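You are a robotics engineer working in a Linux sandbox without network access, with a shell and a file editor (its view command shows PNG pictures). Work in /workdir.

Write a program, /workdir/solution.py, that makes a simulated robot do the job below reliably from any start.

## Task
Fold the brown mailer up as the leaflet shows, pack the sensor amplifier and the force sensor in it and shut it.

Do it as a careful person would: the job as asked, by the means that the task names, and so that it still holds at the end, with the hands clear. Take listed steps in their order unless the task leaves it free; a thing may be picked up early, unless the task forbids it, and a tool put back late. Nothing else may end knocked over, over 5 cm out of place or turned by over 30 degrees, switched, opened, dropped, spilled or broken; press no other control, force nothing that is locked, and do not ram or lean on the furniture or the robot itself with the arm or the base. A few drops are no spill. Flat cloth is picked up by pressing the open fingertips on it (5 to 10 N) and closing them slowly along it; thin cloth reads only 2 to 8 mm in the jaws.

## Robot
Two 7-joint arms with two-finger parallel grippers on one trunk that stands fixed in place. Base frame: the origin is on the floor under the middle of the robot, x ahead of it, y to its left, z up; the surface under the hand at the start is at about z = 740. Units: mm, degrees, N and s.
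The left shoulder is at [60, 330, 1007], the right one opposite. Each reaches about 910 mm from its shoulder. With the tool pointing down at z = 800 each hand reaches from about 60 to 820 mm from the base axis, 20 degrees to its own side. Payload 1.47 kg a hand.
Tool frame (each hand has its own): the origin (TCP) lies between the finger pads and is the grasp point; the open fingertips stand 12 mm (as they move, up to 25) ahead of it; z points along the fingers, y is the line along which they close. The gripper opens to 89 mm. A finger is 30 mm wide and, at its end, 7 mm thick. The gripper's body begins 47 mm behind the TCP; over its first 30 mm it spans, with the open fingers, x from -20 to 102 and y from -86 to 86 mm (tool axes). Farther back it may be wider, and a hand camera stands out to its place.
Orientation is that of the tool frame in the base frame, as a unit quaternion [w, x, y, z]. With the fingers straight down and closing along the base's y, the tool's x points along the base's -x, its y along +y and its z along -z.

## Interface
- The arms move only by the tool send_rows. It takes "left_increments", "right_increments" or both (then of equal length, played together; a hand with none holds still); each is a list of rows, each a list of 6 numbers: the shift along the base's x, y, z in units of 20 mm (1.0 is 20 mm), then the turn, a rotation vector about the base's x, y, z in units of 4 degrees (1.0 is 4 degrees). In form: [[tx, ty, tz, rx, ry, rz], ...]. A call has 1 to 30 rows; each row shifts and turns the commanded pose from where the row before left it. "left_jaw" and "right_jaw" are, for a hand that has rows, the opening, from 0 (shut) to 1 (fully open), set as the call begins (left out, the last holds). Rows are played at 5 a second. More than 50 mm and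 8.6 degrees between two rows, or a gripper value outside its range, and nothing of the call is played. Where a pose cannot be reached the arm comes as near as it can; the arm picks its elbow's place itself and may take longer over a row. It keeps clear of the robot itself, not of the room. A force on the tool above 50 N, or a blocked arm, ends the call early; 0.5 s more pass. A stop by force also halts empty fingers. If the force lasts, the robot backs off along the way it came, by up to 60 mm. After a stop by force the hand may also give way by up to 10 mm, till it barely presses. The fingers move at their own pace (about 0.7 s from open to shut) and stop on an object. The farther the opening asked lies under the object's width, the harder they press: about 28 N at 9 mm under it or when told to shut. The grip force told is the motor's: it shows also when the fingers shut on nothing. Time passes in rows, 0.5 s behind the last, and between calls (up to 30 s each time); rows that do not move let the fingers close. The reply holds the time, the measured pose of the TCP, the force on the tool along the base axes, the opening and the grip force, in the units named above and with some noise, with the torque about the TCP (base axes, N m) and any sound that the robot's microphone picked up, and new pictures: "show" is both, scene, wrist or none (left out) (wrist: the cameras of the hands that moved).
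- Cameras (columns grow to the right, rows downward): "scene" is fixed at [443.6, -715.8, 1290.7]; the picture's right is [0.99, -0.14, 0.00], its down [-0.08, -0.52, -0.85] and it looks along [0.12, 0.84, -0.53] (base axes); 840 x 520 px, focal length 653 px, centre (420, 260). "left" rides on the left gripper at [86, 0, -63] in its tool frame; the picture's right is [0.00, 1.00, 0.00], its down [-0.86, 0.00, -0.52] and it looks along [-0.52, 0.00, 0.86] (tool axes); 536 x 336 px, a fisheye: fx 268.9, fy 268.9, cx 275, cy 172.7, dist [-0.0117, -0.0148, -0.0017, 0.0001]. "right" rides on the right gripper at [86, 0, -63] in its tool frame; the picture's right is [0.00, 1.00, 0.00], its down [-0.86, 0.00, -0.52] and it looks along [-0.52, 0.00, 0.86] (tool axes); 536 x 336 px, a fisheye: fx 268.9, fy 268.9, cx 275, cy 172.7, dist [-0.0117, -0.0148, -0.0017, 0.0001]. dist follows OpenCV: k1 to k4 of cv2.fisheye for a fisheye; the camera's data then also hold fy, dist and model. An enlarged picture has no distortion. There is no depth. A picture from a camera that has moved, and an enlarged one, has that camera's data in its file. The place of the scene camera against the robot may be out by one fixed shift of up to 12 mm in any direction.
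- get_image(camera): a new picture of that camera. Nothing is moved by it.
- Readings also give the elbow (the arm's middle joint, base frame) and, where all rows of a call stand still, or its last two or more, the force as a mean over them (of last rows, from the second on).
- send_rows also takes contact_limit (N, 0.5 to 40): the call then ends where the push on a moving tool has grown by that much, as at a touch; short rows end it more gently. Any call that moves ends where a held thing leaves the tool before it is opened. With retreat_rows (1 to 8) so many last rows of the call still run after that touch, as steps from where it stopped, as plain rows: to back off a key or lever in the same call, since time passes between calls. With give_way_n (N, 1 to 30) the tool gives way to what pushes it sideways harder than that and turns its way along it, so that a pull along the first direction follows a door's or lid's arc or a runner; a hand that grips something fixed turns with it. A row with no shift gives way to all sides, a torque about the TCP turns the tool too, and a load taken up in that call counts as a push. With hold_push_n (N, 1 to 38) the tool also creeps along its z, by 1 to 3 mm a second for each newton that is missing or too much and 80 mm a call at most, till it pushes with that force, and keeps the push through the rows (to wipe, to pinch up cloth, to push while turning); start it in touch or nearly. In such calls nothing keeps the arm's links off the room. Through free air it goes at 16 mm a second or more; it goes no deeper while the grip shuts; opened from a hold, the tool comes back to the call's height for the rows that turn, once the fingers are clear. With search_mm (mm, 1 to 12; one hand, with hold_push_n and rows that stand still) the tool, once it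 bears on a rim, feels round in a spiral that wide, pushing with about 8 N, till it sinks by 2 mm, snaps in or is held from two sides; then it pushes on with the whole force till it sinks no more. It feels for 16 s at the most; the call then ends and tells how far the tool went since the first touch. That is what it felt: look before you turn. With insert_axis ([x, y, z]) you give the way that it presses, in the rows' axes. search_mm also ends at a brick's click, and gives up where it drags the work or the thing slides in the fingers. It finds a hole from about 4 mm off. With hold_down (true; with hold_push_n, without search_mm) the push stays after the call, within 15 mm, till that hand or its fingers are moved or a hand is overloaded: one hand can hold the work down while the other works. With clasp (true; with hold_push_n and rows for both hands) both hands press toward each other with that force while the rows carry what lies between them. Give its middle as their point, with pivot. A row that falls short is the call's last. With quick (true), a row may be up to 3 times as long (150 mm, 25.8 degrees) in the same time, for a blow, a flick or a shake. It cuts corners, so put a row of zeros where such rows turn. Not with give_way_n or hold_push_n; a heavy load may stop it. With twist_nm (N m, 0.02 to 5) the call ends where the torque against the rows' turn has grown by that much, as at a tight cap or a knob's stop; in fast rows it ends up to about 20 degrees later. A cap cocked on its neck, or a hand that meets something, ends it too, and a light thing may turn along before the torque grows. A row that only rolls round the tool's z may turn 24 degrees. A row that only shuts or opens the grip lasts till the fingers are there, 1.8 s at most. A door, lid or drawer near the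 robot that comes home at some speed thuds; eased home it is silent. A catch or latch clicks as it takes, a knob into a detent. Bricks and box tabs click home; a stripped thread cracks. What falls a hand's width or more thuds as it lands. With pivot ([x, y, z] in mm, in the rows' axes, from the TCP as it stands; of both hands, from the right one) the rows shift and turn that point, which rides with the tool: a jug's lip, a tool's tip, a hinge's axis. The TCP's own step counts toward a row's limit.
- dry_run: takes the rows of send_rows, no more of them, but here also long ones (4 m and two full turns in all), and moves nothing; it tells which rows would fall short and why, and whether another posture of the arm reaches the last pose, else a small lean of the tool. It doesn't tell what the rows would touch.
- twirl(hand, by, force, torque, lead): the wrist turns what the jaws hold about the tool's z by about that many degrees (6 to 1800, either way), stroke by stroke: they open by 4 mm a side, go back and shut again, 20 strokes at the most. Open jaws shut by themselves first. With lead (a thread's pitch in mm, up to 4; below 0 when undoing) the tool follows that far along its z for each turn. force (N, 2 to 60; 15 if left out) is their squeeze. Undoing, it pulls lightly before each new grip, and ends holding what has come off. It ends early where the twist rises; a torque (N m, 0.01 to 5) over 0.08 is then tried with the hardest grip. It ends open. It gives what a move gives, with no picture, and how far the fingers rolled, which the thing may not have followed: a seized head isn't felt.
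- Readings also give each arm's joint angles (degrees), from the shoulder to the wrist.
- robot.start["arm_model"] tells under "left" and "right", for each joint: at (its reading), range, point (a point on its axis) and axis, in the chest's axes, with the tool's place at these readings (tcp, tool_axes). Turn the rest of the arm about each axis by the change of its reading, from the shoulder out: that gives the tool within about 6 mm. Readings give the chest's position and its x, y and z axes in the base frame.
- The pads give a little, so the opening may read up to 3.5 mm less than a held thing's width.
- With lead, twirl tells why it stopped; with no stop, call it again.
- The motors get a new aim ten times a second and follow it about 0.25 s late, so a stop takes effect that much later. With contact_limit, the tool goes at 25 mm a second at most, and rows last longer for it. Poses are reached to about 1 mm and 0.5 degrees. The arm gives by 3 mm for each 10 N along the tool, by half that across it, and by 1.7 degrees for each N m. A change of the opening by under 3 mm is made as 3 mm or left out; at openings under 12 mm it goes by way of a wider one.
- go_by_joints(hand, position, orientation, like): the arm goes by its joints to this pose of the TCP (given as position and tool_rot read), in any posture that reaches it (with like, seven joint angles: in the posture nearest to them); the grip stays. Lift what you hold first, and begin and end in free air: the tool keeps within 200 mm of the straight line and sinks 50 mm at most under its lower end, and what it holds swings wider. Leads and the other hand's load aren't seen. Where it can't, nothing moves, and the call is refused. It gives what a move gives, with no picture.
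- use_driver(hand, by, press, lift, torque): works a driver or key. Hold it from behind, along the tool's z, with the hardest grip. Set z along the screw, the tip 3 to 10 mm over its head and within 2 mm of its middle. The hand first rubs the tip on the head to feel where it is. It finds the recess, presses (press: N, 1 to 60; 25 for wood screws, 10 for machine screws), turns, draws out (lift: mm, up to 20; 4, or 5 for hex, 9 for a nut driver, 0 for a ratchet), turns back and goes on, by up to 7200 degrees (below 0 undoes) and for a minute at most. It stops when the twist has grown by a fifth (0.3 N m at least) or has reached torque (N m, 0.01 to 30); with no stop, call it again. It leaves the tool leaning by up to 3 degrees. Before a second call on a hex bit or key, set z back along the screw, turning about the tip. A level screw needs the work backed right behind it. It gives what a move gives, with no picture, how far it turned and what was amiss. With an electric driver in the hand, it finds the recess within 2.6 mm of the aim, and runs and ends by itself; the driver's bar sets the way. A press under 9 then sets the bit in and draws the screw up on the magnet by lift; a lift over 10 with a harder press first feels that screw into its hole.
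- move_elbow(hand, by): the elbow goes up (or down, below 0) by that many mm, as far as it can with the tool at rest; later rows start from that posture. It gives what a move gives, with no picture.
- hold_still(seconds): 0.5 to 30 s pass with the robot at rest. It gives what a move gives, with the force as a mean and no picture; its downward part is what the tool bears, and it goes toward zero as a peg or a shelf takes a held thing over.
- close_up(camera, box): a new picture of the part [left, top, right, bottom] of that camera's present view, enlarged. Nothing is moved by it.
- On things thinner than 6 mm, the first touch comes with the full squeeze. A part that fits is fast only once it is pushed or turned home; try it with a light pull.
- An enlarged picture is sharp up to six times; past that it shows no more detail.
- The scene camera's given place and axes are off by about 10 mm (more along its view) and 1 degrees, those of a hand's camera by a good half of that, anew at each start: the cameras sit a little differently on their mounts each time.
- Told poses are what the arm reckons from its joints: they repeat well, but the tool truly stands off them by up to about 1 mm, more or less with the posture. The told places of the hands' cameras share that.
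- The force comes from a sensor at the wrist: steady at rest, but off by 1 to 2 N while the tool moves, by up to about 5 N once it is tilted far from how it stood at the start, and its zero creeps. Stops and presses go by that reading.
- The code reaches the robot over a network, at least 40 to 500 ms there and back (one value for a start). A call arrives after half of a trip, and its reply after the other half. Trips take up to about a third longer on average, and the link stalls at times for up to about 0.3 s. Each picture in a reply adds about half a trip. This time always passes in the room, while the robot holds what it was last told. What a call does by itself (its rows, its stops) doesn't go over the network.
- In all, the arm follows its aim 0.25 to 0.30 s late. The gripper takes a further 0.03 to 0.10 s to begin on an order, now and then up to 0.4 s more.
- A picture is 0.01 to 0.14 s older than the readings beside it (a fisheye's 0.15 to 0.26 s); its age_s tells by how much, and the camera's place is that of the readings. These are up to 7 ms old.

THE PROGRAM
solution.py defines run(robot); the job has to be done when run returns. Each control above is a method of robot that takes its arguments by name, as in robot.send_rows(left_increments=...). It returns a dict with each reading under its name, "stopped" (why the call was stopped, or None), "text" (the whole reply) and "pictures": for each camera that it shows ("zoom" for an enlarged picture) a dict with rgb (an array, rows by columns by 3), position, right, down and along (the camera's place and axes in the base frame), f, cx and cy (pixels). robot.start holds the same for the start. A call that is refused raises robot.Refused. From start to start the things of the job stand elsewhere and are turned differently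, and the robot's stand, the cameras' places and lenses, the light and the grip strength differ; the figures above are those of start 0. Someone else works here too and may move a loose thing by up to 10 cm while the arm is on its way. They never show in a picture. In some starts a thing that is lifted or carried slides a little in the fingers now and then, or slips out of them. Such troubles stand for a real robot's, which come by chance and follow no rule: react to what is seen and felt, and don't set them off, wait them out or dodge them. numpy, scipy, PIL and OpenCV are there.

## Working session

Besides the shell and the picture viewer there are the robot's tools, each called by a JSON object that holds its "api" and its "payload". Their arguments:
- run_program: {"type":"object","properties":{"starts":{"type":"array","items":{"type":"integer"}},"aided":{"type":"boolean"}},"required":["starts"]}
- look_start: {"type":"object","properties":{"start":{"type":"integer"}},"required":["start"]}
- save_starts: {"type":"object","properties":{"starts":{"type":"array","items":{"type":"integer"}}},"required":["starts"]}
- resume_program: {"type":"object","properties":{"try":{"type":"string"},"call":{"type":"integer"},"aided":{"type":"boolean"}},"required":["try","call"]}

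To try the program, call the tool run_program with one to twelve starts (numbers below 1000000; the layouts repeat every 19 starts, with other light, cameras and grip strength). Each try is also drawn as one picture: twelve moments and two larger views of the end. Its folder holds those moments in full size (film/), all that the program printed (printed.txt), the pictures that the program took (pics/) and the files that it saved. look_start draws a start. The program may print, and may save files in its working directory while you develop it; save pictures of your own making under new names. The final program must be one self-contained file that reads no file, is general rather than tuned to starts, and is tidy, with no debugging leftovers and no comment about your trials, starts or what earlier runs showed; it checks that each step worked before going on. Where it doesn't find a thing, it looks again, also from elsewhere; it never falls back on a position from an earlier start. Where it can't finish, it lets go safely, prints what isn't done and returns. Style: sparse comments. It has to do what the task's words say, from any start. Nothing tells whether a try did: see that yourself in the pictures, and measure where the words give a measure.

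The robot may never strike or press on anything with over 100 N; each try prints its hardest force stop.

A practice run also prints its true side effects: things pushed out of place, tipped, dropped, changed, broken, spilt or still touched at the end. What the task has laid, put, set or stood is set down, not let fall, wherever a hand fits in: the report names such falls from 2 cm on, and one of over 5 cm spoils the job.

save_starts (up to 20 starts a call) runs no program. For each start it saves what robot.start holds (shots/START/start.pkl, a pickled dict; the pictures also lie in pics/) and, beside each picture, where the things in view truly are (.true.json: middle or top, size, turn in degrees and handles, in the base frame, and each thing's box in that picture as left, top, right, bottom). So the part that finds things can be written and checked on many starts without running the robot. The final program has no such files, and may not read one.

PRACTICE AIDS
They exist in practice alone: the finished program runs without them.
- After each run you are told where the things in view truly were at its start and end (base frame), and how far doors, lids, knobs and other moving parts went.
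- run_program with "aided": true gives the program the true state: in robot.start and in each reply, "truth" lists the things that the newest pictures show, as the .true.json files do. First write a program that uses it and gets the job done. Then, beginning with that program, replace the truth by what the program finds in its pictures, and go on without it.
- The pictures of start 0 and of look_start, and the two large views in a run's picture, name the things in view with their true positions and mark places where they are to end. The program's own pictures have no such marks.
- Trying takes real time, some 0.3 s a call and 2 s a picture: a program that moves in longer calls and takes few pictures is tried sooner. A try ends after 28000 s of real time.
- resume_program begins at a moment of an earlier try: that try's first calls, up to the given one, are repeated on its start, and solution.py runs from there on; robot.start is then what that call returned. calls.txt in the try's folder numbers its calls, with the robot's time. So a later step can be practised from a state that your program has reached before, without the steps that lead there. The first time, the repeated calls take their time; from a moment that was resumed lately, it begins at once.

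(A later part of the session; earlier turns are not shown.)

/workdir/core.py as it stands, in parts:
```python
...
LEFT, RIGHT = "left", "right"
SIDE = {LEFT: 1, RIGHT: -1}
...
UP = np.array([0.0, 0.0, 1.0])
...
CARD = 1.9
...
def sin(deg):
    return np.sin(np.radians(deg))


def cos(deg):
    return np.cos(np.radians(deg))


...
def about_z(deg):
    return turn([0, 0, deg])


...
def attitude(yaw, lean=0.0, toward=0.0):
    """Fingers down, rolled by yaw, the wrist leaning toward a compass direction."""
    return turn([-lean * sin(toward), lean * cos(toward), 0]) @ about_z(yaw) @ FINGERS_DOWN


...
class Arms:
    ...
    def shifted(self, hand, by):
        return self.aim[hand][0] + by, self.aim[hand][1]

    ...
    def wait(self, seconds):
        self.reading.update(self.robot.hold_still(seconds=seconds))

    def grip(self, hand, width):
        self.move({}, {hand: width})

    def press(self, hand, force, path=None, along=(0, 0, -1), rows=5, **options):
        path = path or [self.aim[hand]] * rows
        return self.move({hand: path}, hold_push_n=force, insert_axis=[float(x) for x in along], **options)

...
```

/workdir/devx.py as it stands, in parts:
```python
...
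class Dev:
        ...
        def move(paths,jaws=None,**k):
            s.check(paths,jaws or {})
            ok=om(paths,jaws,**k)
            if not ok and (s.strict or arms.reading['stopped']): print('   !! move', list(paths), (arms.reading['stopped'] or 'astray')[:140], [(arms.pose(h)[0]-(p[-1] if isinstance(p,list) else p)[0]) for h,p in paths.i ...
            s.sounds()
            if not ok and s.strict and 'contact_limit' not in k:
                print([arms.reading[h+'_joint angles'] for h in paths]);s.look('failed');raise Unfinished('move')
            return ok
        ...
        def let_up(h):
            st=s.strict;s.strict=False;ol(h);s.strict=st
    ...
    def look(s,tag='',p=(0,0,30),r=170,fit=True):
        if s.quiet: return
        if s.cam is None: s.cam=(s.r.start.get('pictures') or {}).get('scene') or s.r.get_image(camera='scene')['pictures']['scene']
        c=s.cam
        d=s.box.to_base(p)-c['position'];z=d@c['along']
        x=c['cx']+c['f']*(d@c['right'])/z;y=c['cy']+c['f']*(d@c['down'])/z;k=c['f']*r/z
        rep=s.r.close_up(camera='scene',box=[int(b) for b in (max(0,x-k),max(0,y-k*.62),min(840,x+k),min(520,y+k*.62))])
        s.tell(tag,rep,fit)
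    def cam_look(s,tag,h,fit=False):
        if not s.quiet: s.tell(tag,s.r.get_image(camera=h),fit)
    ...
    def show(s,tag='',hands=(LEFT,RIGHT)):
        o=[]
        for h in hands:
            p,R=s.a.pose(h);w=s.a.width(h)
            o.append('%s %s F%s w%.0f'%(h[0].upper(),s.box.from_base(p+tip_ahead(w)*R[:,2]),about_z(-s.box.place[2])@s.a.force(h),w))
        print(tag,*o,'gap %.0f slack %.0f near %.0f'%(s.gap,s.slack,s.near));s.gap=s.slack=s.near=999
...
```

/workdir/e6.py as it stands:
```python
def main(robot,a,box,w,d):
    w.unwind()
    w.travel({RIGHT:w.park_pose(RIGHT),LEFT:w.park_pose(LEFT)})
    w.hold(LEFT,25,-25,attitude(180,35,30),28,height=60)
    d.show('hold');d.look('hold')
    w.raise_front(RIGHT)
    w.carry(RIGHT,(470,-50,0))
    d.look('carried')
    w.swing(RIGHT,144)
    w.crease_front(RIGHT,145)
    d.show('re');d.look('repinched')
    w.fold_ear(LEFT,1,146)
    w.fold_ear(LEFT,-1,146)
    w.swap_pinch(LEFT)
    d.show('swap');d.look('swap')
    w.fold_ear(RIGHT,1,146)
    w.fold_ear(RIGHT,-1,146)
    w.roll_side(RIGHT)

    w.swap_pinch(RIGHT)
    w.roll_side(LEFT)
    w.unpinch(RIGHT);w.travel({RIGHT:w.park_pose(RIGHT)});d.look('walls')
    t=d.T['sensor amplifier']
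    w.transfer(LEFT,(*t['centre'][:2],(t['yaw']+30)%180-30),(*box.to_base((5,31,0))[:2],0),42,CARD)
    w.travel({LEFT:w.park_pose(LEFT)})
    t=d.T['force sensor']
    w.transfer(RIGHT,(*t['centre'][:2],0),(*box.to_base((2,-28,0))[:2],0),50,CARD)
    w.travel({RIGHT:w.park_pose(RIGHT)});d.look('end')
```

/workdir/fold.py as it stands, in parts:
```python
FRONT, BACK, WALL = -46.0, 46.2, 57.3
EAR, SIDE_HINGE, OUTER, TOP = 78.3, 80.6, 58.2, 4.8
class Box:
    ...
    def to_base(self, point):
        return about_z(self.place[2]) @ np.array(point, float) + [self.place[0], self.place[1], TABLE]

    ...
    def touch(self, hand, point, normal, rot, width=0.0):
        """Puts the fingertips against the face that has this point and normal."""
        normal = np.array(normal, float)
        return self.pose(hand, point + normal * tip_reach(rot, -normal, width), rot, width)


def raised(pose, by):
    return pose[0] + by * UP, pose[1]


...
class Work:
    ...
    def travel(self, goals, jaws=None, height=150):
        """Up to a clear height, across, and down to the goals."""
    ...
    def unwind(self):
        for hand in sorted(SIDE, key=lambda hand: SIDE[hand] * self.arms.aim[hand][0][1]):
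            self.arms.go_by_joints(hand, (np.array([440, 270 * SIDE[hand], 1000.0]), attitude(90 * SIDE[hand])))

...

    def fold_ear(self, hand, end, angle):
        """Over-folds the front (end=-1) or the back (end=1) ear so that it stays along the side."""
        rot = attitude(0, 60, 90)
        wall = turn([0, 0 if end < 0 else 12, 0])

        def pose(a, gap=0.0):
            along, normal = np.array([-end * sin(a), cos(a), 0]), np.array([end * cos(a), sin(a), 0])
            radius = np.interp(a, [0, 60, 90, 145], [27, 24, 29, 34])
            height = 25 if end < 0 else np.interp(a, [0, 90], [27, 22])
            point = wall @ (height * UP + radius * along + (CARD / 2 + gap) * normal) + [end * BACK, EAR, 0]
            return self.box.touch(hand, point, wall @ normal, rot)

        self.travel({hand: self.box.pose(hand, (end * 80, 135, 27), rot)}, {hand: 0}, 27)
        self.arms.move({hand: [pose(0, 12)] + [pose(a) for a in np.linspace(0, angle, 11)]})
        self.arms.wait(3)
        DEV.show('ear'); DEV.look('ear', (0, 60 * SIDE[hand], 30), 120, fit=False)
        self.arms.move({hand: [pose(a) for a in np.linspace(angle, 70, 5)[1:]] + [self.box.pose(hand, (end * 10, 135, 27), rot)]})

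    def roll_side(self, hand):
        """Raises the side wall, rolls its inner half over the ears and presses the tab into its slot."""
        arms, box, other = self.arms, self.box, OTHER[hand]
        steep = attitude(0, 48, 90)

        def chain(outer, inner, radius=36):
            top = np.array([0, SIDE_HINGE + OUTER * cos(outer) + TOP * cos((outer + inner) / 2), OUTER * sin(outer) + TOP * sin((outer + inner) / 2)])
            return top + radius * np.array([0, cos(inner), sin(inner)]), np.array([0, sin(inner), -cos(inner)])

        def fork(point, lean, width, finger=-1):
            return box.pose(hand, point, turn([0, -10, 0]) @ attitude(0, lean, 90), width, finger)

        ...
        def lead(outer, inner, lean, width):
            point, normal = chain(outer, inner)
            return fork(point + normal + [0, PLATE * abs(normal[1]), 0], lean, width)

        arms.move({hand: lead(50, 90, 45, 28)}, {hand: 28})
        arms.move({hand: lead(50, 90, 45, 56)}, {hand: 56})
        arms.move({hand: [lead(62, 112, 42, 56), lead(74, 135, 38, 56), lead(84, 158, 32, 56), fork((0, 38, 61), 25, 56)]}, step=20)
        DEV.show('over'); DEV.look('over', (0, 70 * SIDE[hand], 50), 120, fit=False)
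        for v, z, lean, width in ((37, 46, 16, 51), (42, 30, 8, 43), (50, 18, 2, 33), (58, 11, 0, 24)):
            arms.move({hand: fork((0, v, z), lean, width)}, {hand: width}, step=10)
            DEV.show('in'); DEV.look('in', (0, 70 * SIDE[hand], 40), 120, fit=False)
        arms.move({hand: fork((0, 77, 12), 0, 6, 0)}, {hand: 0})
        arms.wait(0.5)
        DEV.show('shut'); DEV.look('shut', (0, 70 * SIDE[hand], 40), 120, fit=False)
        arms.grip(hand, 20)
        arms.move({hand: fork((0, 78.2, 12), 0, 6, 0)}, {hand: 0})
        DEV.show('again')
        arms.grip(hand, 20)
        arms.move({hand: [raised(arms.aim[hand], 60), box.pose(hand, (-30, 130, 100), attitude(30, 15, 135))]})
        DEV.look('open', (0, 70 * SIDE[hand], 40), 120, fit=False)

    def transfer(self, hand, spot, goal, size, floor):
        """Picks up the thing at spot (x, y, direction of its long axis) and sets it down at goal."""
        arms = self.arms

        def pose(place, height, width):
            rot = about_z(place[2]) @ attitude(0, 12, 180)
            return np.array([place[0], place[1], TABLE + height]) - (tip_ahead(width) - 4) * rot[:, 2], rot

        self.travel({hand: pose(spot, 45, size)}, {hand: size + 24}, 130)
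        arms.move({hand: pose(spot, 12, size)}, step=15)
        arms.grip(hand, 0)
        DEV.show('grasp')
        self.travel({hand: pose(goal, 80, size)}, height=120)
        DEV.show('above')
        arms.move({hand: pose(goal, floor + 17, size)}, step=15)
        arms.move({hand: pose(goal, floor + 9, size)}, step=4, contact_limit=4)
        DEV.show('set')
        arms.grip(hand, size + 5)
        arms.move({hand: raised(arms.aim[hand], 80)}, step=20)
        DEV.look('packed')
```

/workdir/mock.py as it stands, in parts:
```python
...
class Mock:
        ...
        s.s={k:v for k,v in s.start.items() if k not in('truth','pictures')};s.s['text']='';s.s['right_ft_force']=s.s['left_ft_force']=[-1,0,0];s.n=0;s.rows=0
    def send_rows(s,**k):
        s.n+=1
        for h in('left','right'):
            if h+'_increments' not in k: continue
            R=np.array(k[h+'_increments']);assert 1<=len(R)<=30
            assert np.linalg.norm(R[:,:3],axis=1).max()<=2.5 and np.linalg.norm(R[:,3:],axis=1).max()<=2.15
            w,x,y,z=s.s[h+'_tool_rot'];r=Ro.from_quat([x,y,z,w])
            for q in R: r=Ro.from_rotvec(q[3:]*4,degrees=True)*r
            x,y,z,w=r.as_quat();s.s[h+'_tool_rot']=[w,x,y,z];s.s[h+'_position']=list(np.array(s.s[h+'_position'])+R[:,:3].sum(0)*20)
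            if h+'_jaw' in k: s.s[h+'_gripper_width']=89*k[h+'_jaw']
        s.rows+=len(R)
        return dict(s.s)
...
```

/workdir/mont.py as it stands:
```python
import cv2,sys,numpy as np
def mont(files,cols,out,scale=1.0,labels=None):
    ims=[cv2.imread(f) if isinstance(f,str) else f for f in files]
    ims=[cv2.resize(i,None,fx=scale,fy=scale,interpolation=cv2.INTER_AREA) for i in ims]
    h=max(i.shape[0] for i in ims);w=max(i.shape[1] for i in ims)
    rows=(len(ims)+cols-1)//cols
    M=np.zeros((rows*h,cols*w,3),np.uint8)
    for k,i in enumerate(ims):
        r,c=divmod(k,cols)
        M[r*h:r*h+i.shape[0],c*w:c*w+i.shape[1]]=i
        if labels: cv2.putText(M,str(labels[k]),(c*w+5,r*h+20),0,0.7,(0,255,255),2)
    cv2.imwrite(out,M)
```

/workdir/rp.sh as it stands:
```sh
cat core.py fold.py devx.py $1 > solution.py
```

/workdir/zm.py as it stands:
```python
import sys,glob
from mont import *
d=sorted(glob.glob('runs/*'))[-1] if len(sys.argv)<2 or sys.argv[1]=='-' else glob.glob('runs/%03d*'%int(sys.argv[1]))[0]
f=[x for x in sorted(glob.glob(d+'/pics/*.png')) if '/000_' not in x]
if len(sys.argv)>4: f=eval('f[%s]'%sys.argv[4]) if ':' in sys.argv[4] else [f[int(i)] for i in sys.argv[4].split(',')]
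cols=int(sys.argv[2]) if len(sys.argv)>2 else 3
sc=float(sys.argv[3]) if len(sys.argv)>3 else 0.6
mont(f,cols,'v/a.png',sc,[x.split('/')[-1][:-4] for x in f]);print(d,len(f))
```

```bash
cd /workdir && python3 - <<'E'
s=open('fold.py').read()
a=s.index('    def fold_ear(');b=s.index('    def roll_side(')
s=s[:a]+'''    def fold_ear(self, hand, end, angle):
        """Over-folds the front (end=-1) or the back (end=1) ear so that it stays along the side."""

        def pose(a, gap=0.0):
            along, normal = np.array([-end * sin(a), cos(a), 0]), np.array([end * cos(a), sin(a), 0])
            radius = np.interp(a, [0, 30, 60, 90, 145], [33, 31, 27, 30, 34])
            rot = about_z(end * np.interp(a, [0, 45, 145], [-15, 0, 6])) @ attitude(0, 56, 90)
            hinge = np.array([FRONT if end < 0 else BACK + np.interp(a, [90, 145], [1.5, 4]), EAR, np.interp(a, [60, 100], [14, 18])])
            return self.box.touch(hand, hinge + radius * along + (CARD / 2 + gap) * normal, normal, rot)

        self.travel({hand: self.box.pose(hand, (end * 78, 140, 24), about_z(-15 * end) @ attitude(0, 56, 90))}, {hand: 0}, 24)
        self.arms.move({hand: [pose(0, 12)] + [pose(a) for a in np.linspace(0, angle, 11)]})
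        self.arms.wait(3)
        DEV.show('ear'); DEV.look('ear', (0, 60 * SIDE[hand], 30), 120, fit=False)
        self.arms.move({hand: [pose(a) for a in np.linspace(angle, 70, 5)[1:]] + [self.box.pose(hand, (end * 10, 140, 24), attitude(0, 56, 90))]})

'''+s[b:]
open('fold.py','w').write(s)
s=open('e6.py').read()
a=s.index("    w.unwind()");b=s.index("    w.fold_ear(LEFT,1")
open('e9.py','w').write(s[:a]+"    box.place=np.array([470,-50,0.]);d.look('go')\n"+s[b:])
E
sh rp.sh e9.py
```

```text
(no output)
```

{"api": "resume_program", "payload": {"try": "026_start11", "call": 55, "aided": true}}

```text
start 11: the program ran to its end; ended at 259 s after 101 calls; force stops 0; side effects: mailer right dust is still touched; picture: runs/027_start11/film.png
truly, at the start (base frame, mm): brown mailer middle [491.0, -58.0, 741.0], turned -91.0 degrees; sensor amplifier middle [613.0, 186.0, 748.0], turned 150.0 degrees; brown mailer inside top [495.0, -58.0, 742.0], turned -91.0 degrees; force sensor middle [622.0, -273.0, 749.0], turned -30.0 degrees; brown mailer right inner wall middle [488.0, -230.0, 741.0], turned to -0.0 degrees (shut 90.0, open 0.0); brown mailer right wall top middle [489.0, -199.0, 741.0], turned to -0.0 degrees (shut 90.0, open 0.0); brown mailer right back ear middle [563.0, -158.0, 741.0], turned to 0.0 degrees (shut 90.0, open 0.0); holder base middle [578.0, 550.0, 806.0], turned -90.0 degrees; brown mailer right lid wing middle [639.0, -154.0, 741.0], turned to 0.0 degrees (shut 90.0, open 0.0); brown mailer right outer wall middle [489.0, -168.0, 741.0], turned to -0.0 degrees (shut 90.0, open 0.0); brown mailer right front ear middle [416.0, -155.0, 741.0], turned to -0.0 degrees (shut 90.0, open 0.0); brown mailer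 back wall middle [566.0, -59.0, 741.0], turned to -0.0 degrees (shut 90.0, open 0.0); brown mailer lid middle [640.0, -61.0, 741.0], turned to -0.0 degrees (shut 90.0, open 0.0); brown mailer tuck flap middle [711.0, -62.0, 741.0], turned to -0.0 degrees (shut 90.0, open 0.0); red bridge middle [528.0, 380.0, 745.0], turned -75.0 degrees; brown mailer front wall middle [416.0, -57.0, 741.0], turned to 0.0 degrees (shut 90.0, open 0.0)
truly, at the end (base frame, mm): brown mailer middle [414.0, -176.0, 743.0], turned -89.0 degrees; sensor amplifier middle [477.0, -21.0, 748.0], turned 180.0 degrees; force sensor middle [622.0, -273.0, 749.0], turned -30.0 degrees; brown mailer right lid wing middle [497.0, -269.0, 838.0], turned to -0.4 degrees (shut 90.0, open 0.0); brown mailer lid middle [496.0, -175.0, 837.0], turned to -0.1 degrees (shut 90.0, open 0.0); brown mailer tuck flap middle [520.0, -175.0, 904.0], turned to 0.5 degrees (shut 90.0, open 0.0); brown mailer right back ear middle [452.0, -258.0, 773.0], turned to 77.0 degrees (shut 90.0, open 0.0); brown mailer back wall middle [470.0, -175.0, 768.0], turned to 71.9 degrees (shut 90.0, open 0.0); brown mailer left lid wing middle [495.0, -81.0, 838.0], turned to 0.3 degrees (shut 90.0, open 0.0); brown mailer left wall top middle [416.0, -97.0, 801.0], turned to 75.3 degrees (shut 90.0, open 0.0); brown mailer right inner wall middle [417.0, -277.0, 800.0], turned to 60.2 degrees (shut 90.0, open 0.0); brown mailer left outer wall middle [414.0, -95.0, 772.0], turned to 89.7 degrees (shut 90.0, open 0.0); brown mailer left front ear middle [388.0, -97.0, 771.0], turned to 89.4 degrees (shut 90.0, open 0.0); brown mailer left inner wall middle [415.0, -100.0, 774.0], turned to 103.8 degrees (shut 90.0, open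 0.0); brown mailer left back ear middle [450.0, -97.0, 773.0], turned to 89.3 degrees (shut 90.0, open 0.0); brown mailer front wall middle [369.0, -176.0, 773.0], turned to 89.9 degrees (shut 90.0, open 0.0)
truly, parts that move: brown mailer right inner wall turns from 90 (shut) to 0 (open) degrees: -0 at the start, -0 to 108.9 on the way, 60.2 at the end; brown mailer right wall top turns from 90 (shut) to 0 (open) degrees: -0 at the start, -0 to 85.5 on the way, 46.7 at the end; brown mailer right back ear turns from 90 (shut) to 0 (open) degrees: 0 at the start, 0 to 143.2 on the way, 77 at the end; brown mailer right lid wing turns from 90 (shut) to 0 (open) degrees: 0 at the start, -0.4 to 0.3 on the way, -0.4 at the end; brown mailer right outer wall turns from 90 (shut) to 0 (open) degrees: -0 at the start, -2.1 to 90.4 on the way, 40.4 at the end; brown mailer right front ear turns from 90 (shut) to 0 (open) degrees: -0 at the start, -4.4 to 146.2 on the way, 85.6 at the end; brown mailer back wall turns from 90 (shut) to 0 (open) degrees: -0 at the start, -0 to 89.8 on the way, 71.9 at the end; brown mailer lid turns from 90 (shut) to 0 (open) degrees: -0 at the start, -0.8 to 0.3 on the way, -0.1 at the end
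2 gap 43 slack 272 near 427
in | Lbe 89 Lfe 89 Linner 22 Louter 90 Ltop 90 Rbe 77 Rfe 86 Rinner 60 Router 40 Rtop 47 front 90 | d [ 0.6 -2.1  0. ] 
in L [ 0.  63.1 27.1] F[-0.1 -0.6  0.2] w43 R [-45.4 -37.3  36.9] F[ 1.7  0.6 -0.6] w2 gap 36 slack 255 near 424
in | Lbe 89 Lfe 89 Linner 44 Louter 89 Ltop 91 Rbe 77 Rfe 86 Rinner 60 Router 40 Rtop 47 back 72 front 90 | d [ 0.6 -2.1  0.1] 
in L [-0.2 66.3 18. ] F[-0.1 -0.5 -0.1] w34 R [-45.4 -37.5  36.8] F[ 1.4  0.2 -0.3] w2 gap 25 slack 241 near 423
in | Lbe 89 Lfe 89 Linner 60 Louter 89 Ltop 91 Rbe 77 Rfe 86 Rinner 60 Router 40 Rtop 47 back 72 front 90 | d [ 0.6 -2.1  0.1] 
in L [-0.2 70.2 10.6] F[-0.3 -0.7  0.1] w24 R [-45.4 -37.4  36.9] F[ 1.3  0.2 -0.4] w2 gap 23 slack 237 near 423
in | Lbe 90 Lfe 89 Linner 72 Louter 89 Ltop 91 Rbe 77 Rfe 86 Rinner 60 Router 40 Rtop 47 back 72 front 90 | d [ 0.6 -2.1  0.1] 
shut L [ 0.1 76.6 11.8] F[-0.5 -1.6  0.1] w6 R [-45.3 -37.3  36.8] F[ 1.8  1.  -0.3] w2 gap 30 slack 242 near 423
shut | Lbe 89 Lfe 89 Linner 109 Louter 90 Ltop 71 Rbe 77 Rfe 86 Rinner 60 Router 40 Rtop 47 back 72 front 91 | d [ 0.6 -2.1  0.1] tilt 1
again L [ 0.2 77.1 12. ] F[-0.6 -2.6 -0.1] w6 R [-45.4 -36.9  36.9] F[ 1.6  2.2 -0.3] w2 gap 31 slack 243 near 423
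open | Lfe 89 Linner 104 Louter 90 Ltop 75 Rbe 77 Rfe 86 Rinner 60 Router 40 Rtop 47 back 72 front 90 | d [ 0.6 -2.1  0.1] 
walls | Lbe 89 Lfe 89 Linner 104 Louter 90 Ltop 75 Rinner 60 Rtop 47 back 72 front 90 | d [ 0.8 -2.   0.2] 
grasp L [142.9 238.4   8.1] F[ 0.   0.  -0.2] w42 R [ -11.3 -238.   148.6] F[ 0.7 -0.4 -0.2] w22 gap 31 slack 187 near 391
above L [ 6.1 30.6 75.7] F[ 0.1  0.2 -0.9] w42 R [ -11.5 -238.2  148.6] F[ 0.6 -0.3 -0.3] w22 gap 999 slack 189 near 420
   !! move ['left'] stopped in row 3 (left hand): the force on the tool changed by as much as was asked; the commanded pose now lies on the row's line, as far a [array([0.5, 0.3, 1.3])] 
    ["stopped in row 3 (left hand): the force on the tool changed by as much as was asked; the commanded pose now lies on the row's line, as far a"]
set L [ 6.2 31.4  8.2] F[-0.1 -0.   0.1] w42 R [ -11.3 -238.   148.6] F[ 0.6 -0.3 -0.2] w22 gap 999 slack 211 near 420
packed | Lbe 89 Lfe 89 Linner 104 Louter 90 Ltop 75 Rbe 77 Rinner 60 Rtop 47 | d [ -56.7 -122.9    1. ] 
   !! move ['right'] astray [array([2.8, 1.3, 8.4])] []
[[-55.4, 58.4, 74.6, 110.2, -70.9, 59.9, -132.0]]
failed | Lfe 89 Louter 90 Ltop 75 Rbe 77 Rinner 60 Router 40 Rtop 47 back 72 | d [-0.3 -0.1 -0.1] tilt 2
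UNFINISHED move
```

```bash
cd /workdir; head -32 runs/027*/printed.txt | cut -c1-200; python3 zm.py 27 3 0.55 -6:; grep -v close_up runs/027*/calls.txt | tr '\n' ';' | sed 's/send_rows//g' | cut -c700-
```

```text
go | back 71 front 90 | d [ 1. -1.  0.] 
ear L [18.8 57.5 18.1] F[-0.2  0.3  0.1] w0 R [-45.5 -37.8  36.4] F[ 1.2 -0.8  0. ] w2 gap 93 slack 159 near 467
ear | Lbe 142 back 75 front 90 | d [ 0.8 -0.2 -0.2] 
ear L [-15.4  57.8  17.8] F[ 0.6  0.2 -0.1] w0 R [-45.7 -37.9  36.4] F[ 0.5 -0.5 -0.3] w2 gap 85 slack 268 near 335
ear | Lbe 81 Lfe 146 back 74 front 90 | d [0. 0. 0.] 
swap L [-46.5  38.   36. ] F[0.2 0.2 0. ] w2 R [ -46.2 -159.6  109.3] F[ 0.9 -0.3 -0.3] w22 gap 94 slack 276 near 425
swap | Lbe 81 Lfe 84 back 74 front 90 | d [-0.8  0.1 -0.2] 
ear L [-45.7  37.8  36.1] F[0.6 0.4 0. ] w2 R [ 19.  -57.5  18.2] F[ 1.6 -0.5 -0.3] w0 gap 93 slack 155 near 425
ear | Lbe 81 Lfe 84 Rbe 143 back 76 front 90 | d [0.8 0.1 0.2] 
ear L [-46.1  37.6  36.5] F[-0.8 -0.1  0. ] w2 R [-15.2 -58.3  18.5] F[ 2.5 -0.5 -1. ] w0 gap 85 slack 275 near 333
ear | Lbe 81 Lfe 84 Rbe 82 Rfe 146 back 75 front 90 | d [-0.2 -0.1  0.2] 
half L [-46.1  37.9  37. ] F[-0.2  0.4 -0.2] w2 R [   0.9 -124.1   85. ] F[ 1.6 -0.4 -1.1] w0 gap 94 slack 275 near 425
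half | Lbe 81 Lfe 84 Rbe 82 Rfe 87 Rinner 6 Router 63 Rtop 6 back 75 front 90 | d [-0.2  0.7  0.2] tilt 1
over L [-46.1  37.7  37. ] F[ 0.1  0.4 -0.8] w2 R [  2.2 -63.1  48.9] F[ 0.7 -0.7  1.2] w56 gap 38 slack 320 near 429
over | Lbe 81 Lfe 84 Rbe 90 Rfe 90 Rinner 25 Router 90 Rtop 70 back 74 front 90 | d [0.  0.5 0.4] 
in L [-45.9  37.4  37. ] F[-0.2 -0.1 -1. ] w2 R [  1.9 -62.   39.6] F[0.5 0.1 1.2] w51 gap 43 slack 320 near 426
in | Lbe 81 Lfe 84 Rbe 90 Rfe 90 Rinner 38 Router 90 Rtop 75 back 74 front 90 | d [-0.2 -0.1  0.2] 
in L [-46.2  37.6  36.8] F[-0.2 -0.3 -1. ] w2 R [  0.6 -63.   27. ] F[0.4 0.5 1.3] w43 gap 36 slack 309 near 424
in | Lbe 81 Lfe 84 Rbe 89 Rfe 89 Rinner 54 Router 90 Rtop 80 back 74 front 90 | d [-0.2 -0.1  0.2] 
in L [-46.   37.6  37. ] F[-0.1 -0.4  0. ] w2 R [ -0.1 -65.4  17. ] F[0.2 0.7 1. ] w33 gap 25 slack 299 near 423
in | Lbe 81 Lfe 84 Rbe 89 Rfe 89 Rinner 68 Router 88 Rtop 82 back 73 front 89 | d [0.  0.3 0.4] tilt 1
in L [-46.1  37.5  36.8] F[ 0.  -0.6 -0.2] w2 R [  0.2 -70.3  11.5] F[0.1 0.8 1.1] w24 gap 23 slack 296 near 423
in | Lbe 81 Lfe 84 Rbe 89 Rfe 89 Rinner 76 Router 89 Rtop 86 back 73 front 90 | d [-0.2  0.1  0.2] 
shut L [-46.1  38.5  36.2] F[-0.3  2.6 -0.2] w2 R [ -0.2 -77.5  11.2] F[ 0.6 -2.2  0.8] w6 gap 30 slack 300 near 423
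shut | Lbe 81 Lfe 84 Rbe 90 Rfe 90 Rinner 109 Router 90 Rtop 71 back 73 front 90 | d [-0.2  1.1  0.2] 
again L [-46.3  38.1  36.7] F[ 0.5  0.2 -1.5] w2 R [ -0.4 -78.3  11.2] F[-0.   0.2  1.4] w6 gap 31 slack 300 near 423
open | Lbe 81 Lfe 84 Rbe 82 Rfe 86 Rinner 60 Router 50 Rtop 47 back 73 front 89 | d [-0.4  0.3 -0. ] tilt 1
half L [ -0.1 124.5  85.4] F[ 0.6  0.3 -0.4] w0 R [-45.4 -38.2  37.2] F[ 1.1 -0.4 -0.3] w2 gap 31 slack 295 near 390
half | Lbe 81 Lfe 87 Linner 6 Louter 61 Ltop 7 Rbe 77 Rfe 85 Rinner 60 Router 40 Rtop 47 front 90 | d [ 0.6 -2.6 -0. ] 
over L [ 1.9 63.7 48.9] F[0.1 0.5 0.2] w56 R [-45.3 -37.3  37.1] F[ 1.1 -0.2 -0.8] w2 gap 38 slack 289 near 431
over | Lbe 90 Lfe 90 Linner 10 Louter 90 Ltop 82 Rbe 77 Rfe 85 Rinner 60 Router 40 Rtop 47 front 90 | d [ 0.1 -2.1  0. ] 
in L [ 1.  61.7 39.8] F[-0.2 -0.4  0.8] w51 R [-45.4 -37.4  36.8] F[ 1.6  0.3 -0.9] w2 gap 43 slack 272 near 427
runs/027_start11 6
 ;68 132.9 s ;69 134.9 s ;70 138.6 s ;71 139.9 s ;72 141.2 s ;74 145.7 s ;75 148.8 s ;76 152.5 s hold_still;78 154.9 s ;79 156.6 s ;80 159.8 s ;81 163.5 s hold_still;83 165.7 s ;84 167.4 s ;85 168.5 s ;86 169.8 s ;87 170.9 s ;88 172.5 s ;90 173.9 s ;91 175.3 s ;92 177.5 s ;94 178.9 s ;96 180.3 s ;98 182.1 s ;100 183.9 s ;102 185.1 s ;103 186.3 s hold_still;105 187.7 s ;106 188.7 s ;107 189.8 s ;108 192.0 s ;110 193.8 s ;111 195.7 s ;112 198.8 s ;113 200.1 s ;114 201.4 s ;115 205.0 s ;116 206.1 s ;117 207.4 s ;118 208.6 s ;119 210.1 s ;121 211.5 s ;122 212.4 s ;123 214.5 s ;125 215.9 s ;127 217.4 s ;129 219.1 s ;131 220.8 s ;133 222.6 s ;134 223.8 s hold_still;136 225.2 s ;137 226.6 s ;138 227.8 s ;139 229.7 s ;141 231.5 s ;142 233.4 s ;143 235.3 s ;145 238.5 s ;146 239.8 s ;147 241.5 s ;148 244.5 s ;149 246.2 s ;150 247.8 s ;151 248.9 s ;152 250.6 s ;154 254.7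 s ;155 258.8 s ;
```

View /workdir/v/a.png

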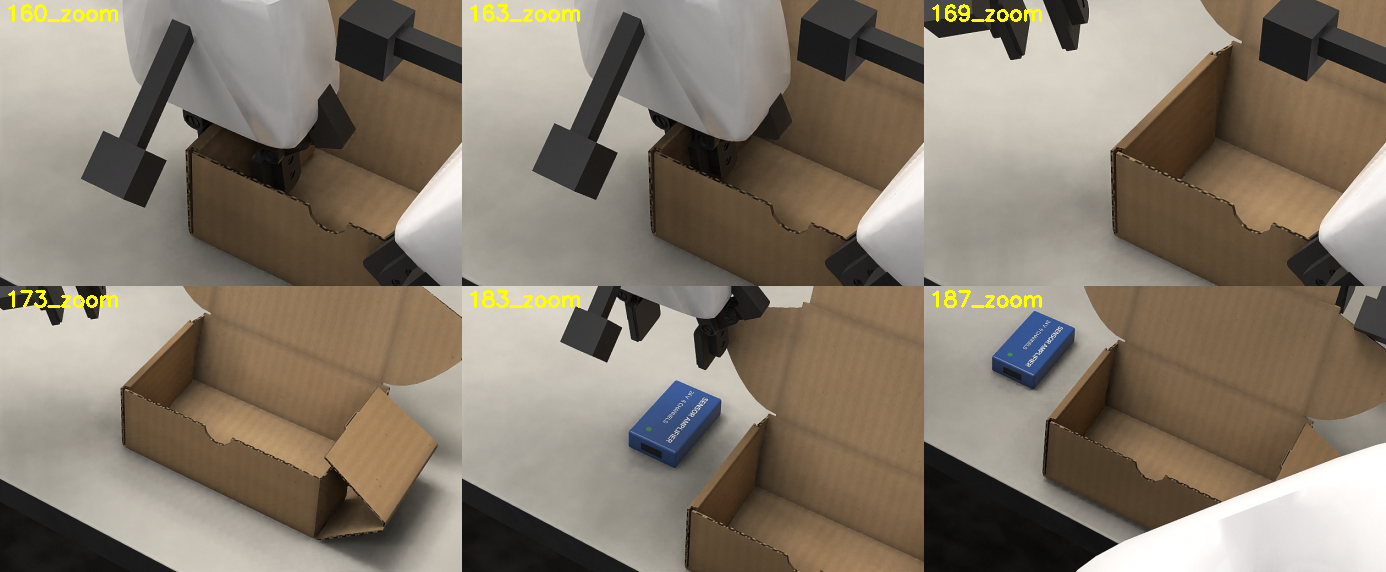

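```bash
cd /workdir && cat > e8.py <<'E'
def main(robot,a,box,w,d):
    box.place=np.array([470,-50,0.]);d.strict=False
    d.show('start',[RIGHT]);d.cam_look('L',LEFT)
    for f in (12,22,32):
        a.press(RIGHT,f,rows=5);d.show('p%d'%f);d.cam_look('L',LEFT)
    a.move({RIGHT:a.shifted(RIGHT,8*UP)},step=4)
    d.show('eased');d.cam_look('L',LEFT)
    a.grip(RIGHT,14);d.show('open');d.cam_look('L',LEFT)
    a.press(RIGHT,6,along=(0,-1,0),rows=5);d.show('side');d.cam_look('L',LEFT)
    a.press(RIGHT,6,[a.shifted(RIGHT,-k*UP) for k in (1,2,3,4,5)],along=(0,-1,0));d.show('drag');d.cam_look('L',LEFT)
    a.move({RIGHT:box.pose(RIGHT,(0,78.2,10),attitude(0,10,180))},{RIGHT:22})
    d.show('free');d.cam_look('L',LEFT)
    a.move({RIGHT:raised(a.aim[RIGHT],60)});d.cam_look('up',LEFT)
    a.move({RIGHT:box.pose(RIGHT,(-3,77,68),attitude(90),0)},{RIGHT:0})
    a.press(RIGHT,15);d.show('press',[RIGHT]);d.cam_look('press',LEFT)
    a.let_up(RIGHT);d.cam_look('up',LEFT)
E
sh rp.sh e8.py
```

```text
(no output)
```

{"api": "resume_program", "payload": {"try": "027_start11", "call": 103, "aided": true}}

```text
start 11: the program ran to its end; ended at 209 s after 24 calls; force stops 0; side effects: mailer front is still touched; picture: runs/028_start11/film.png
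truly, at the start (base frame, mm): brown mailer middle [491.0, -58.0, 741.0], turned -91.0 degrees; sensor amplifier middle [613.0, 186.0, 748.0], turned 150.0 degrees; brown mailer inside top [495.0, -58.0, 742.0], turned -91.0 degrees; force sensor middle [622.0, -273.0, 749.0], turned -30.0 degrees; brown mailer right inner wall middle [488.0, -230.0, 741.0], turned to -0.0 degrees (shut 90.0, open 0.0); brown mailer right wall top middle [489.0, -199.0, 741.0], turned to -0.0 degrees (shut 90.0, open 0.0); brown mailer right back ear middle [563.0, -158.0, 741.0], turned to 0.0 degrees (shut 90.0, open 0.0); holder base middle [578.0, 550.0, 806.0], turned -90.0 degrees; brown mailer right lid wing middle [639.0, -154.0, 741.0], turned to 0.0 degrees (shut 90.0, open 0.0); brown mailer right outer wall middle [489.0, -168.0, 741.0], turned to -0.0 degrees (shut 90.0, open 0.0); brown mailer right front ear middle [416.0, -155.0, 741.0], turned to -0.0 degrees (shut 90.0, open 0.0); brown mailer back wall middle [566.0, -59.0, 741.0], turned to -0.0 degrees (shut 90.0, open 0.0); brown mailer lid middle [640.0, -61.0, 741.0], turned to -0.0 degrees (shut 90.0, open 0.0); brown mailer tuck flap middle [711.0, -62.0, 741.0], turned to -0.0 degrees (shut 90.0, open 0.0); red bridge middle [528.0, 380.0, 745.0], turned -75.0 degrees; brown mailer front wall middle [416.0, -57.0, 741.0], turned to 0.0 degrees (shut 90.0, open 0.0)
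truly, at the end (base frame, mm): brown mailer middle [495.0, -40.0, 748.0], turned -86.0 degrees; sensor amplifier middle [613.0, 186.0, 748.0], turned 150.0 degrees; brown mailer inside top [499.0, -39.0, 749.0], turned -86.0 degrees; force sensor middle [622.0, -273.0, 749.0], turned -30.0 degrees; brown mailer left front ear middle [465.0, 40.0, 774.0], turned to 83.5 degrees (shut 90.0, open 0.0); brown mailer front wall middle [451.0, -41.0, 781.0], turned to 89.8 degrees (shut 90.0, open 0.0); brown mailer right wall top middle [505.0, -115.0, 810.0], turned to 77.2 degrees (shut 90.0, open 0.0); brown mailer right front ear middle [476.0, -118.0, 781.0], turned to 89.4 degrees (shut 90.0, open 0.0); brown mailer right inner wall middle [503.0, -114.0, 782.0], turned to 101.9 degrees (shut 90.0, open 0.0); brown mailer right outer wall middle [503.0, -119.0, 781.0], turned to 89.6 degrees (shut 90.0, open 0.0); brown mailer left back ear middle [526.0, 46.0, 773.0], turned to 80.9 degrees (shut 90.0, open 0.0); brown mailer left outer wall middle [487.0, 70.0, 745.0], turned to 2.4 degrees (shut 90.0, open 0.0); brown mailer right back ear middle [538.0, -114.0, 780.0], turned to 89.3 degrees (shut 90.0, open 0.0); brown mailer left wall top middle [485.0, 101.0, 745.0], turned to 1.0 degrees (shut 90.0, open 0.0); brown mailer back wall middle [551.0, -35.0, 771.0], turned to 73.0 degrees (shut 90.0, open 0.0); brown mailer right lid wing middle [585.0, -123.0, 844.0], turned to 0.3 degrees (shut 90.0, open 0.0)
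truly, parts that move: brown mailer right inner wall turns from 90 (shut) to 0 (open) degrees: -0 at the start, -0 to 108.9 on the way, 101.9 at the end; brown mailer right wall top turns from 90 (shut) to 0 (open) degrees: -0 at the start, -0 to 85.5 on the way, 77.2 at the end; brown mailer right back ear turns from 90 (shut) to 0 (open) degrees: 0 at the start, 0 to 143.2 on the way, 89.3 at the end; brown mailer right lid wing turns from 90 (shut) to 0 (open) degrees: 0 at the start, 0 to 0.3 on the way, 0.3 at the end; brown mailer right outer wall turns from 90 (shut) to 0 (open) degrees: -0 at the start, -0 to 90.4 on the way, 89.6 at the end; brown mailer right front ear turns from 90 (shut) to 0 (open) degrees: -0 at the start, -1.1 to 146.2 on the way, 89.4 at the end; brown mailer back wall turns from 90 (shut) to 0 (open) degrees: -0 at the start, -0 to 76.5 on the way, 73 at the end; brown mailer lid turns from 90 (shut) to 0 (open) degrees: -0 at the start, -0.1 to -0 on the way, -0.1 at the end
start R [ -0.2 -78.3  11. ] F[ 0.6 -2.2  0.8] w6 gap 999 slack 999 near 999
L | Lbe 81 Lfe 84 Rbe 90 Rfe 90 Rinner 109 Router 90 Rtop 71 back 73 front 90 | d [-0.   0.2 -0. ] 
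p12 L [-45.5  38.1  36.7] F[ 0.4  3.3 -0.3] w2 R [  0.  -78.2  10.9] F[-2.5 -4.4 10.7] w6 gap 30 slack 301 near 422
L | Lbe 81 Lfe 84 Rbe 90 Rfe 90 Rinner 109 Router 90 Rtop 71 back 73 front 90 | d [-0.   0.8  0. ] 
p22 L [-45.4  38.2  36.8] F[ 0.6  3.3 -0.2] w2 R [  0.2 -77.9  10.9] F[-5.2 -7.3 20.6] w6 gap 30 slack 300 near 422
L | Lbe 81 Lfe 84 Rbe 90 Rfe 90 Rinner 109 Router 90 Rtop 72 back 73 front 90 | d [1. 1. 0.] 
p32 L [-45.3  38.4  36.8] F[ 0.9  3.5 -0.3] w2 R [  0.5 -77.8  10.6] F[-6.8 -9.7 31.4] w6 gap 29 slack 299 near 423
L | Lbe 81 Lfe 84 Rbe 90 Rfe 90 Rinner 104 Router 90 Rtop 76 back 73 front 90 | d [1. 1. 0.] 
eased L [-45.2  38.5  37. ] F[ 0.1  3.9 -0.1] w2 R [  0.7 -77.7  10.4] F[-1.9 -4.1 11.9] w6 gap 28 slack 298 near 423
L | Lbe 81 Lfe 84 Rbe 90 Rfe 90 Rinner 103 Router 90 Rtop 78 back 73 front 90 | d [1. 1. 0.] 
open L [-45.6  36.8  36.7] F[0. 0. 0.] w2 R [  0.2 -78.4  10.4] F[0.4 0.1 0.7] w14 gap 999 slack 999 near 999
L | Lbe 81 Lfe 84 Rbe 89 Rfe 89 Rinner 102 Router 90 Rtop 77 back 73 front 90 | d [ 0.2 -1.  -0.1] 
side L [-46.1  35.5  37. ] F[ 0.4 -3.  -1. ] w2 R [ -0.2 -85.8  10.5] F[-0.1  3.6  1.5] w15 gap 29 slack 300 near 422
L | Lbe 81 Lfe 84 Rbe 89 Rfe 89 Rinner 103 Router 90 Rtop 77 back 73 front 90 | d [-0.2 -2.6 -0.2] 
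drag L [-46.1  34.7  36.4] F[ 0.4 -4.9 -2.5] w2 R [ -0.2 -86.7   7.5] F[-0.1  5.5  3.9] w15 gap 38 slack 305 near 421
L | Lbe 81 Lfe 84 Rbe 89 Rfe 89 Rinner 102 Router 90 Rtop 78 back 73 front 90 | d [-0.8 -3.2 -0.7] 
free L [-45.7  37.1  36.7] F[-0.1  0.  -0.2] w2 R [ -0.4 -80.9   8.3] F[0.3 0.  0.8] w22 gap 31 slack 300 near 423
L | Lbe 81 Lfe 84 Rbe 89 Rfe 89 Rinner 102 Router 90 Rtop 77 back 73 front 90 | d [-0. -1.  0.] 
up | Lbe 81 Lfe 84 Rbe 89 Rfe 89 Rinner 102 Router 90 Rtop 77 front 90 | d [ 0.2 -1.  -0.2] 
press R [-14.6 -72.5  60.6] F[-32.4 -11.6  13. ] w0 gap 2 slack 254 near 424
press | Lbe 81 Lfe 84 Rbe 89 Rfe 89 Rinner 102 Router 90 Rtop 77 back 73 front 91 | d [27.  15.4  4.9] tilt 1
up | Lbe 81 Lfe 84 Louter 2 Rbe 89 Rfe 89 Rinner 102 Router 90 Rtop 77 back 73 front 90 | d [24.6 10.4  4. ] tilt 5
```

```bash
cd /workdir && cat > e8.py <<'E'
def main(robot,a,box,w,d):
    box.place=np.array([470,-50,0.]);d.strict=False
    for f in (36,36):
        a.press(RIGHT,f,rows=8);d.show('p%d'%f,[RIGHT]);d.cam_look('L',LEFT)
    a.press(RIGHT,3,rows=5);d.show('eased');d.cam_look('L',LEFT)
    a.grip(RIGHT,20)
    a.move({RIGHT:raised(a.aim[RIGHT],62)});d.cam_look('up',LEFT)
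    a.move({RIGHT:box.pose(RIGHT,(-3,76,66),attitude(0,10,180),0)},{RIGHT:0})
    for f in (8,16,26):
        a.press(RIGHT,f);d.show('press',[RIGHT]);d.cam_look('press',LEFT)
    a.let_up(RIGHT);d.cam_look('up',LEFT)
E
sh rp.sh e8.py
```

```text
(no output)
```

{"api": "resume_program", "payload": {"try": "027_start11", "call": 103, "aided": true}}

```text
start 11: the program ran to its end; ended at 204 s after 18 calls; force stops 0; side effects: mailer front is still touched; picture: runs/029_start11/film.png
truly, at the start (base frame, mm): brown mailer middle [491.0, -58.0, 741.0], turned -91.0 degrees; sensor amplifier middle [613.0, 186.0, 748.0], turned 150.0 degrees; brown mailer inside top [495.0, -58.0, 742.0], turned -91.0 degrees; force sensor middle [622.0, -273.0, 749.0], turned -30.0 degrees; brown mailer right inner wall middle [488.0, -230.0, 741.0], turned to -0.0 degrees (shut 90.0, open 0.0); brown mailer right wall top middle [489.0, -199.0, 741.0], turned to -0.0 degrees (shut 90.0, open 0.0); brown mailer right back ear middle [563.0, -158.0, 741.0], turned to 0.0 degrees (shut 90.0, open 0.0); holder base middle [578.0, 550.0, 806.0], turned -90.0 degrees; brown mailer right lid wing middle [639.0, -154.0, 741.0], turned to 0.0 degrees (shut 90.0, open 0.0); brown mailer right outer wall middle [489.0, -168.0, 741.0], turned to -0.0 degrees (shut 90.0, open 0.0); brown mailer right front ear middle [416.0, -155.0, 741.0], turned to -0.0 degrees (shut 90.0, open 0.0); brown mailer back wall middle [566.0, -59.0, 741.0], turned to -0.0 degrees (shut 90.0, open 0.0); brown mailer lid middle [640.0, -61.0, 741.0], turned to -0.0 degrees (shut 90.0, open 0.0); brown mailer tuck flap middle [711.0, -62.0, 741.0], turned to -0.0 degrees (shut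 90.0, open 0.0); red bridge middle [528.0, 380.0, 745.0], turned -75.0 degrees; brown mailer front wall middle [416.0, -57.0, 741.0], turned to 0.0 degrees (shut 90.0, open 0.0)
truly, at the end (base frame, mm): brown mailer middle [470.0, -51.0, 741.0], turned -90.0 degrees; sensor amplifier middle [613.0, 186.0, 748.0], turned 150.0 degrees; brown mailer inside top [474.0, -51.0, 742.0], turned -90.0 degrees; force sensor middle [622.0, -273.0, 749.0], turned -30.0 degrees; brown mailer right wall top middle [470.0, -130.0, 799.0], turned to 90.1 degrees (shut 90.0, open 0.0); brown mailer left front ear middle [444.0, 30.0, 769.0], turned to 83.5 degrees (shut 90.0, open 0.0); brown mailer front wall middle [424.0, -51.0, 770.0], turned to 90.0 degrees (shut 90.0, open 0.0); brown mailer right inner wall middle [470.0, -127.0, 771.0], turned to 89.2 degrees (shut 90.0, open 0.0); brown mailer right outer wall middle [470.0, -132.0, 770.0], turned to 89.5 degrees (shut 90.0, open 0.0); brown mailer right front ear middle [444.0, -129.0, 768.0], turned to 89.4 degrees (shut 90.0, open 0.0); brown mailer right back ear middle [505.0, -130.0, 773.0], turned to 89.2 degrees (shut 90.0, open 0.0); brown mailer right lid wing middle [548.0, -145.0, 839.0], turned to 0.3 degrees (shut 90.0, open 0.0); brown mailer left back ear middle [506.0, 31.0, 773.0], turned to 80.9 degrees (shut 90.0, open 0.0); brown mailer left outer wall middle [471.0, 59.0, 742.0], turned to 0.6 degrees (shut 90.0, open 0.0); brown mailer lid middle [548.0, -51.0, 839.0], turned to -0.1 degrees (shut 90.0, open 0.0); brown mailer left wall top middle [471.0, 90.0, 742.0], turned to 1.0 degrees (shut 90.0, open 0.0)
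truly, parts that move: brown mailer right inner wall turns from 90 (shut) to 0 (open) degrees: -0 at the start, -0 to 108.9 on the way, 89.2 at the end; brown mailer right wall top turns from 90 (shut) to 0 (open) degrees: -0 at the start, -0 to 90.5 on the way, 90.1 at the end; brown mailer right back ear turns from 90 (shut) to 0 (open) degrees: 0 at the start, 0 to 91.3 on the way, 89.2 at the end; brown mailer right lid wing turns from 90 (shut) to 0 (open) degrees: 0 at the start, 0 to 0.3 on the way, 0.3 at the end; brown mailer right outer wall turns from 90 (shut) to 0 (open) degrees: -0 at the start, -0 to 90.6 on the way, 89.5 at the end; brown mailer right front ear turns from 90 (shut) to 0 (open) degrees: -0 at the start, -0 to 90.5 on the way, 89.4 at the end; brown mailer back wall turns from 90 (shut) to 0 (open) degrees: -0 at the start, -0 to 73 on the way, 72 at the end; brown mailer lid turns from 90 (shut) to 0 (open) degrees: -0 at the start, -0.1 to -0 on the way, -0.1 at the end
p36 R [  1.3 -77.8   7.6] F[ -7.3 -10.9  33.7] w6 gap 30 slack 301 near 422
L | Lbe 81 Lfe 84 Rbe 90 Rfe 90 Rinner 96 Router 90 Rtop 85 back 73 front 90 | d [0.8 1.  0.1] 
    ['heard: click']
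p36 R [  2.1 -77.3   4.4] F[ -6.7 -11.5  35.8] w6 gap 28 slack 297 near 424
L | Lbe 81 Lfe 84 Rbe 90 Rfe 90 Rinner 92 Router 90 Rtop 88 back 73 front 90 | d [1.  1.4 0.1] 
eased L [-46.   37.6  37.2] F[-0.5  3.2  0.5] w2 R [  0.7 -78.6   4.7] F[ 0.2 -2.8  3.2] w6 gap 28 slack 296 near 425
L | Lbe 81 Lfe 84 Rbe 89 Rfe 89 Rinner 92 Router 90 Rtop 88 back 73 front 90 | d [-0.  0.  0.] 
up | Lbe 81 Lfe 84 Rbe 89 Rfe 89 Rinner 92 Router 90 Rtop 87 back 73 front 90 | d [-0. -1.  0.] 
press R [ -3.3 -74.7  61.7] F[-0.1 -0.2  6.8] w0 gap 28 slack 296 near 420
press | Lbe 81 Lfe 84 Rbe 89 Rfe 89 Rinner 92 Router 90 Rtop 87 back 72 front 90 | d [-0.  -0.6 -0.1] 
press R [ -3.1 -73.3  60.3] F[-3.4 -1.4 16.3] w0 gap 27 slack 297 near 420
press | Lbe 81 Lfe 84 Rbe 91 Rfe 90 Rinner 91 Router 90 Rtop 88 back 72 front 90 | d [-0.  -0.6 -0.1] 
press R [ -2.8 -72.6  59.4] F[-4.6 -3.  25.3] w0 gap 25 slack 296 near 421
press | Lbe 81 Lfe 84 Rbe 91 Rfe 90 Rinner 89 Router 91 Rtop 90 back 72 front 90 | d [-0.  -0.4 -0.1] 
up | Lbe 81 Lfe 84 Rbe 89 Rfe 89 Rinner 89 Router 90 Rtop 90 front 90 | d [ 0. -1.  0.]
```

```bash
cd /workdir
python3 - <<'E'
s=open('fold.py').read()
a=s.index("        arms.move({hand: fork((0, 77, 12), 0, 6, 0)}");b=s.index('    def transfer(')
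s=s[:a]+'''        arms.move({hand: fork((0, 77.5, 14), 0, 6, 0)}, {hand: 0})
        arms.wait(0.5)
        arms.press(hand, 36, rows=12)
        DEV.show('shut')
        arms.press(hand, 3)
        arms.grip(hand, 20)
        arms.move({hand: fork((-3, 78.2, 68), 0, 20, 0)})
        arms.move({hand: fork((-3, 79.5, 66), 0, 0, 0)}, {hand: 0})
        arms.press(hand, 25, rows=6)
        DEV.show('strip')
        arms.let_up(hand)
        arms.move({hand: box.pose(hand, (-30, 130, 100), attitude(30, 15, 135))})
        DEV.look('open', (0, 70 * SIDE[hand], 40), 120, fit=False)

'''+s[b:]
s=s.replace("""            DEV.show('in'); DEV.look('in', (0, 70 * SIDE[hand], 40), 120, fit=False)
""","").replace("(58, 11, 0, 24)","(58, 13, 0, 24)")
s=s.replace("""        self.travel({hand: pose(goal, 80, size)}, height=120)
""","""        arms.move({hand: [pose(spot, 90, size), pose((*self.box.to_base([0, 200 * SIDE[hand], 0])[:2], goal[2]), 90, size), pose(goal, 90, size)]})
""")
open('fold.py','w').write(s)
s=open('e6.py').read()
a=s.index("    w.unwind()");b=s.index("    w.roll_side(RIGHT)")
open('e9.py','w').write(s[:a]+"    box.place=np.array([470,-50,0.]);d.look('go')\n"+s[b:])
E
sh rp.sh e9.py
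```

```text
(no output)
```

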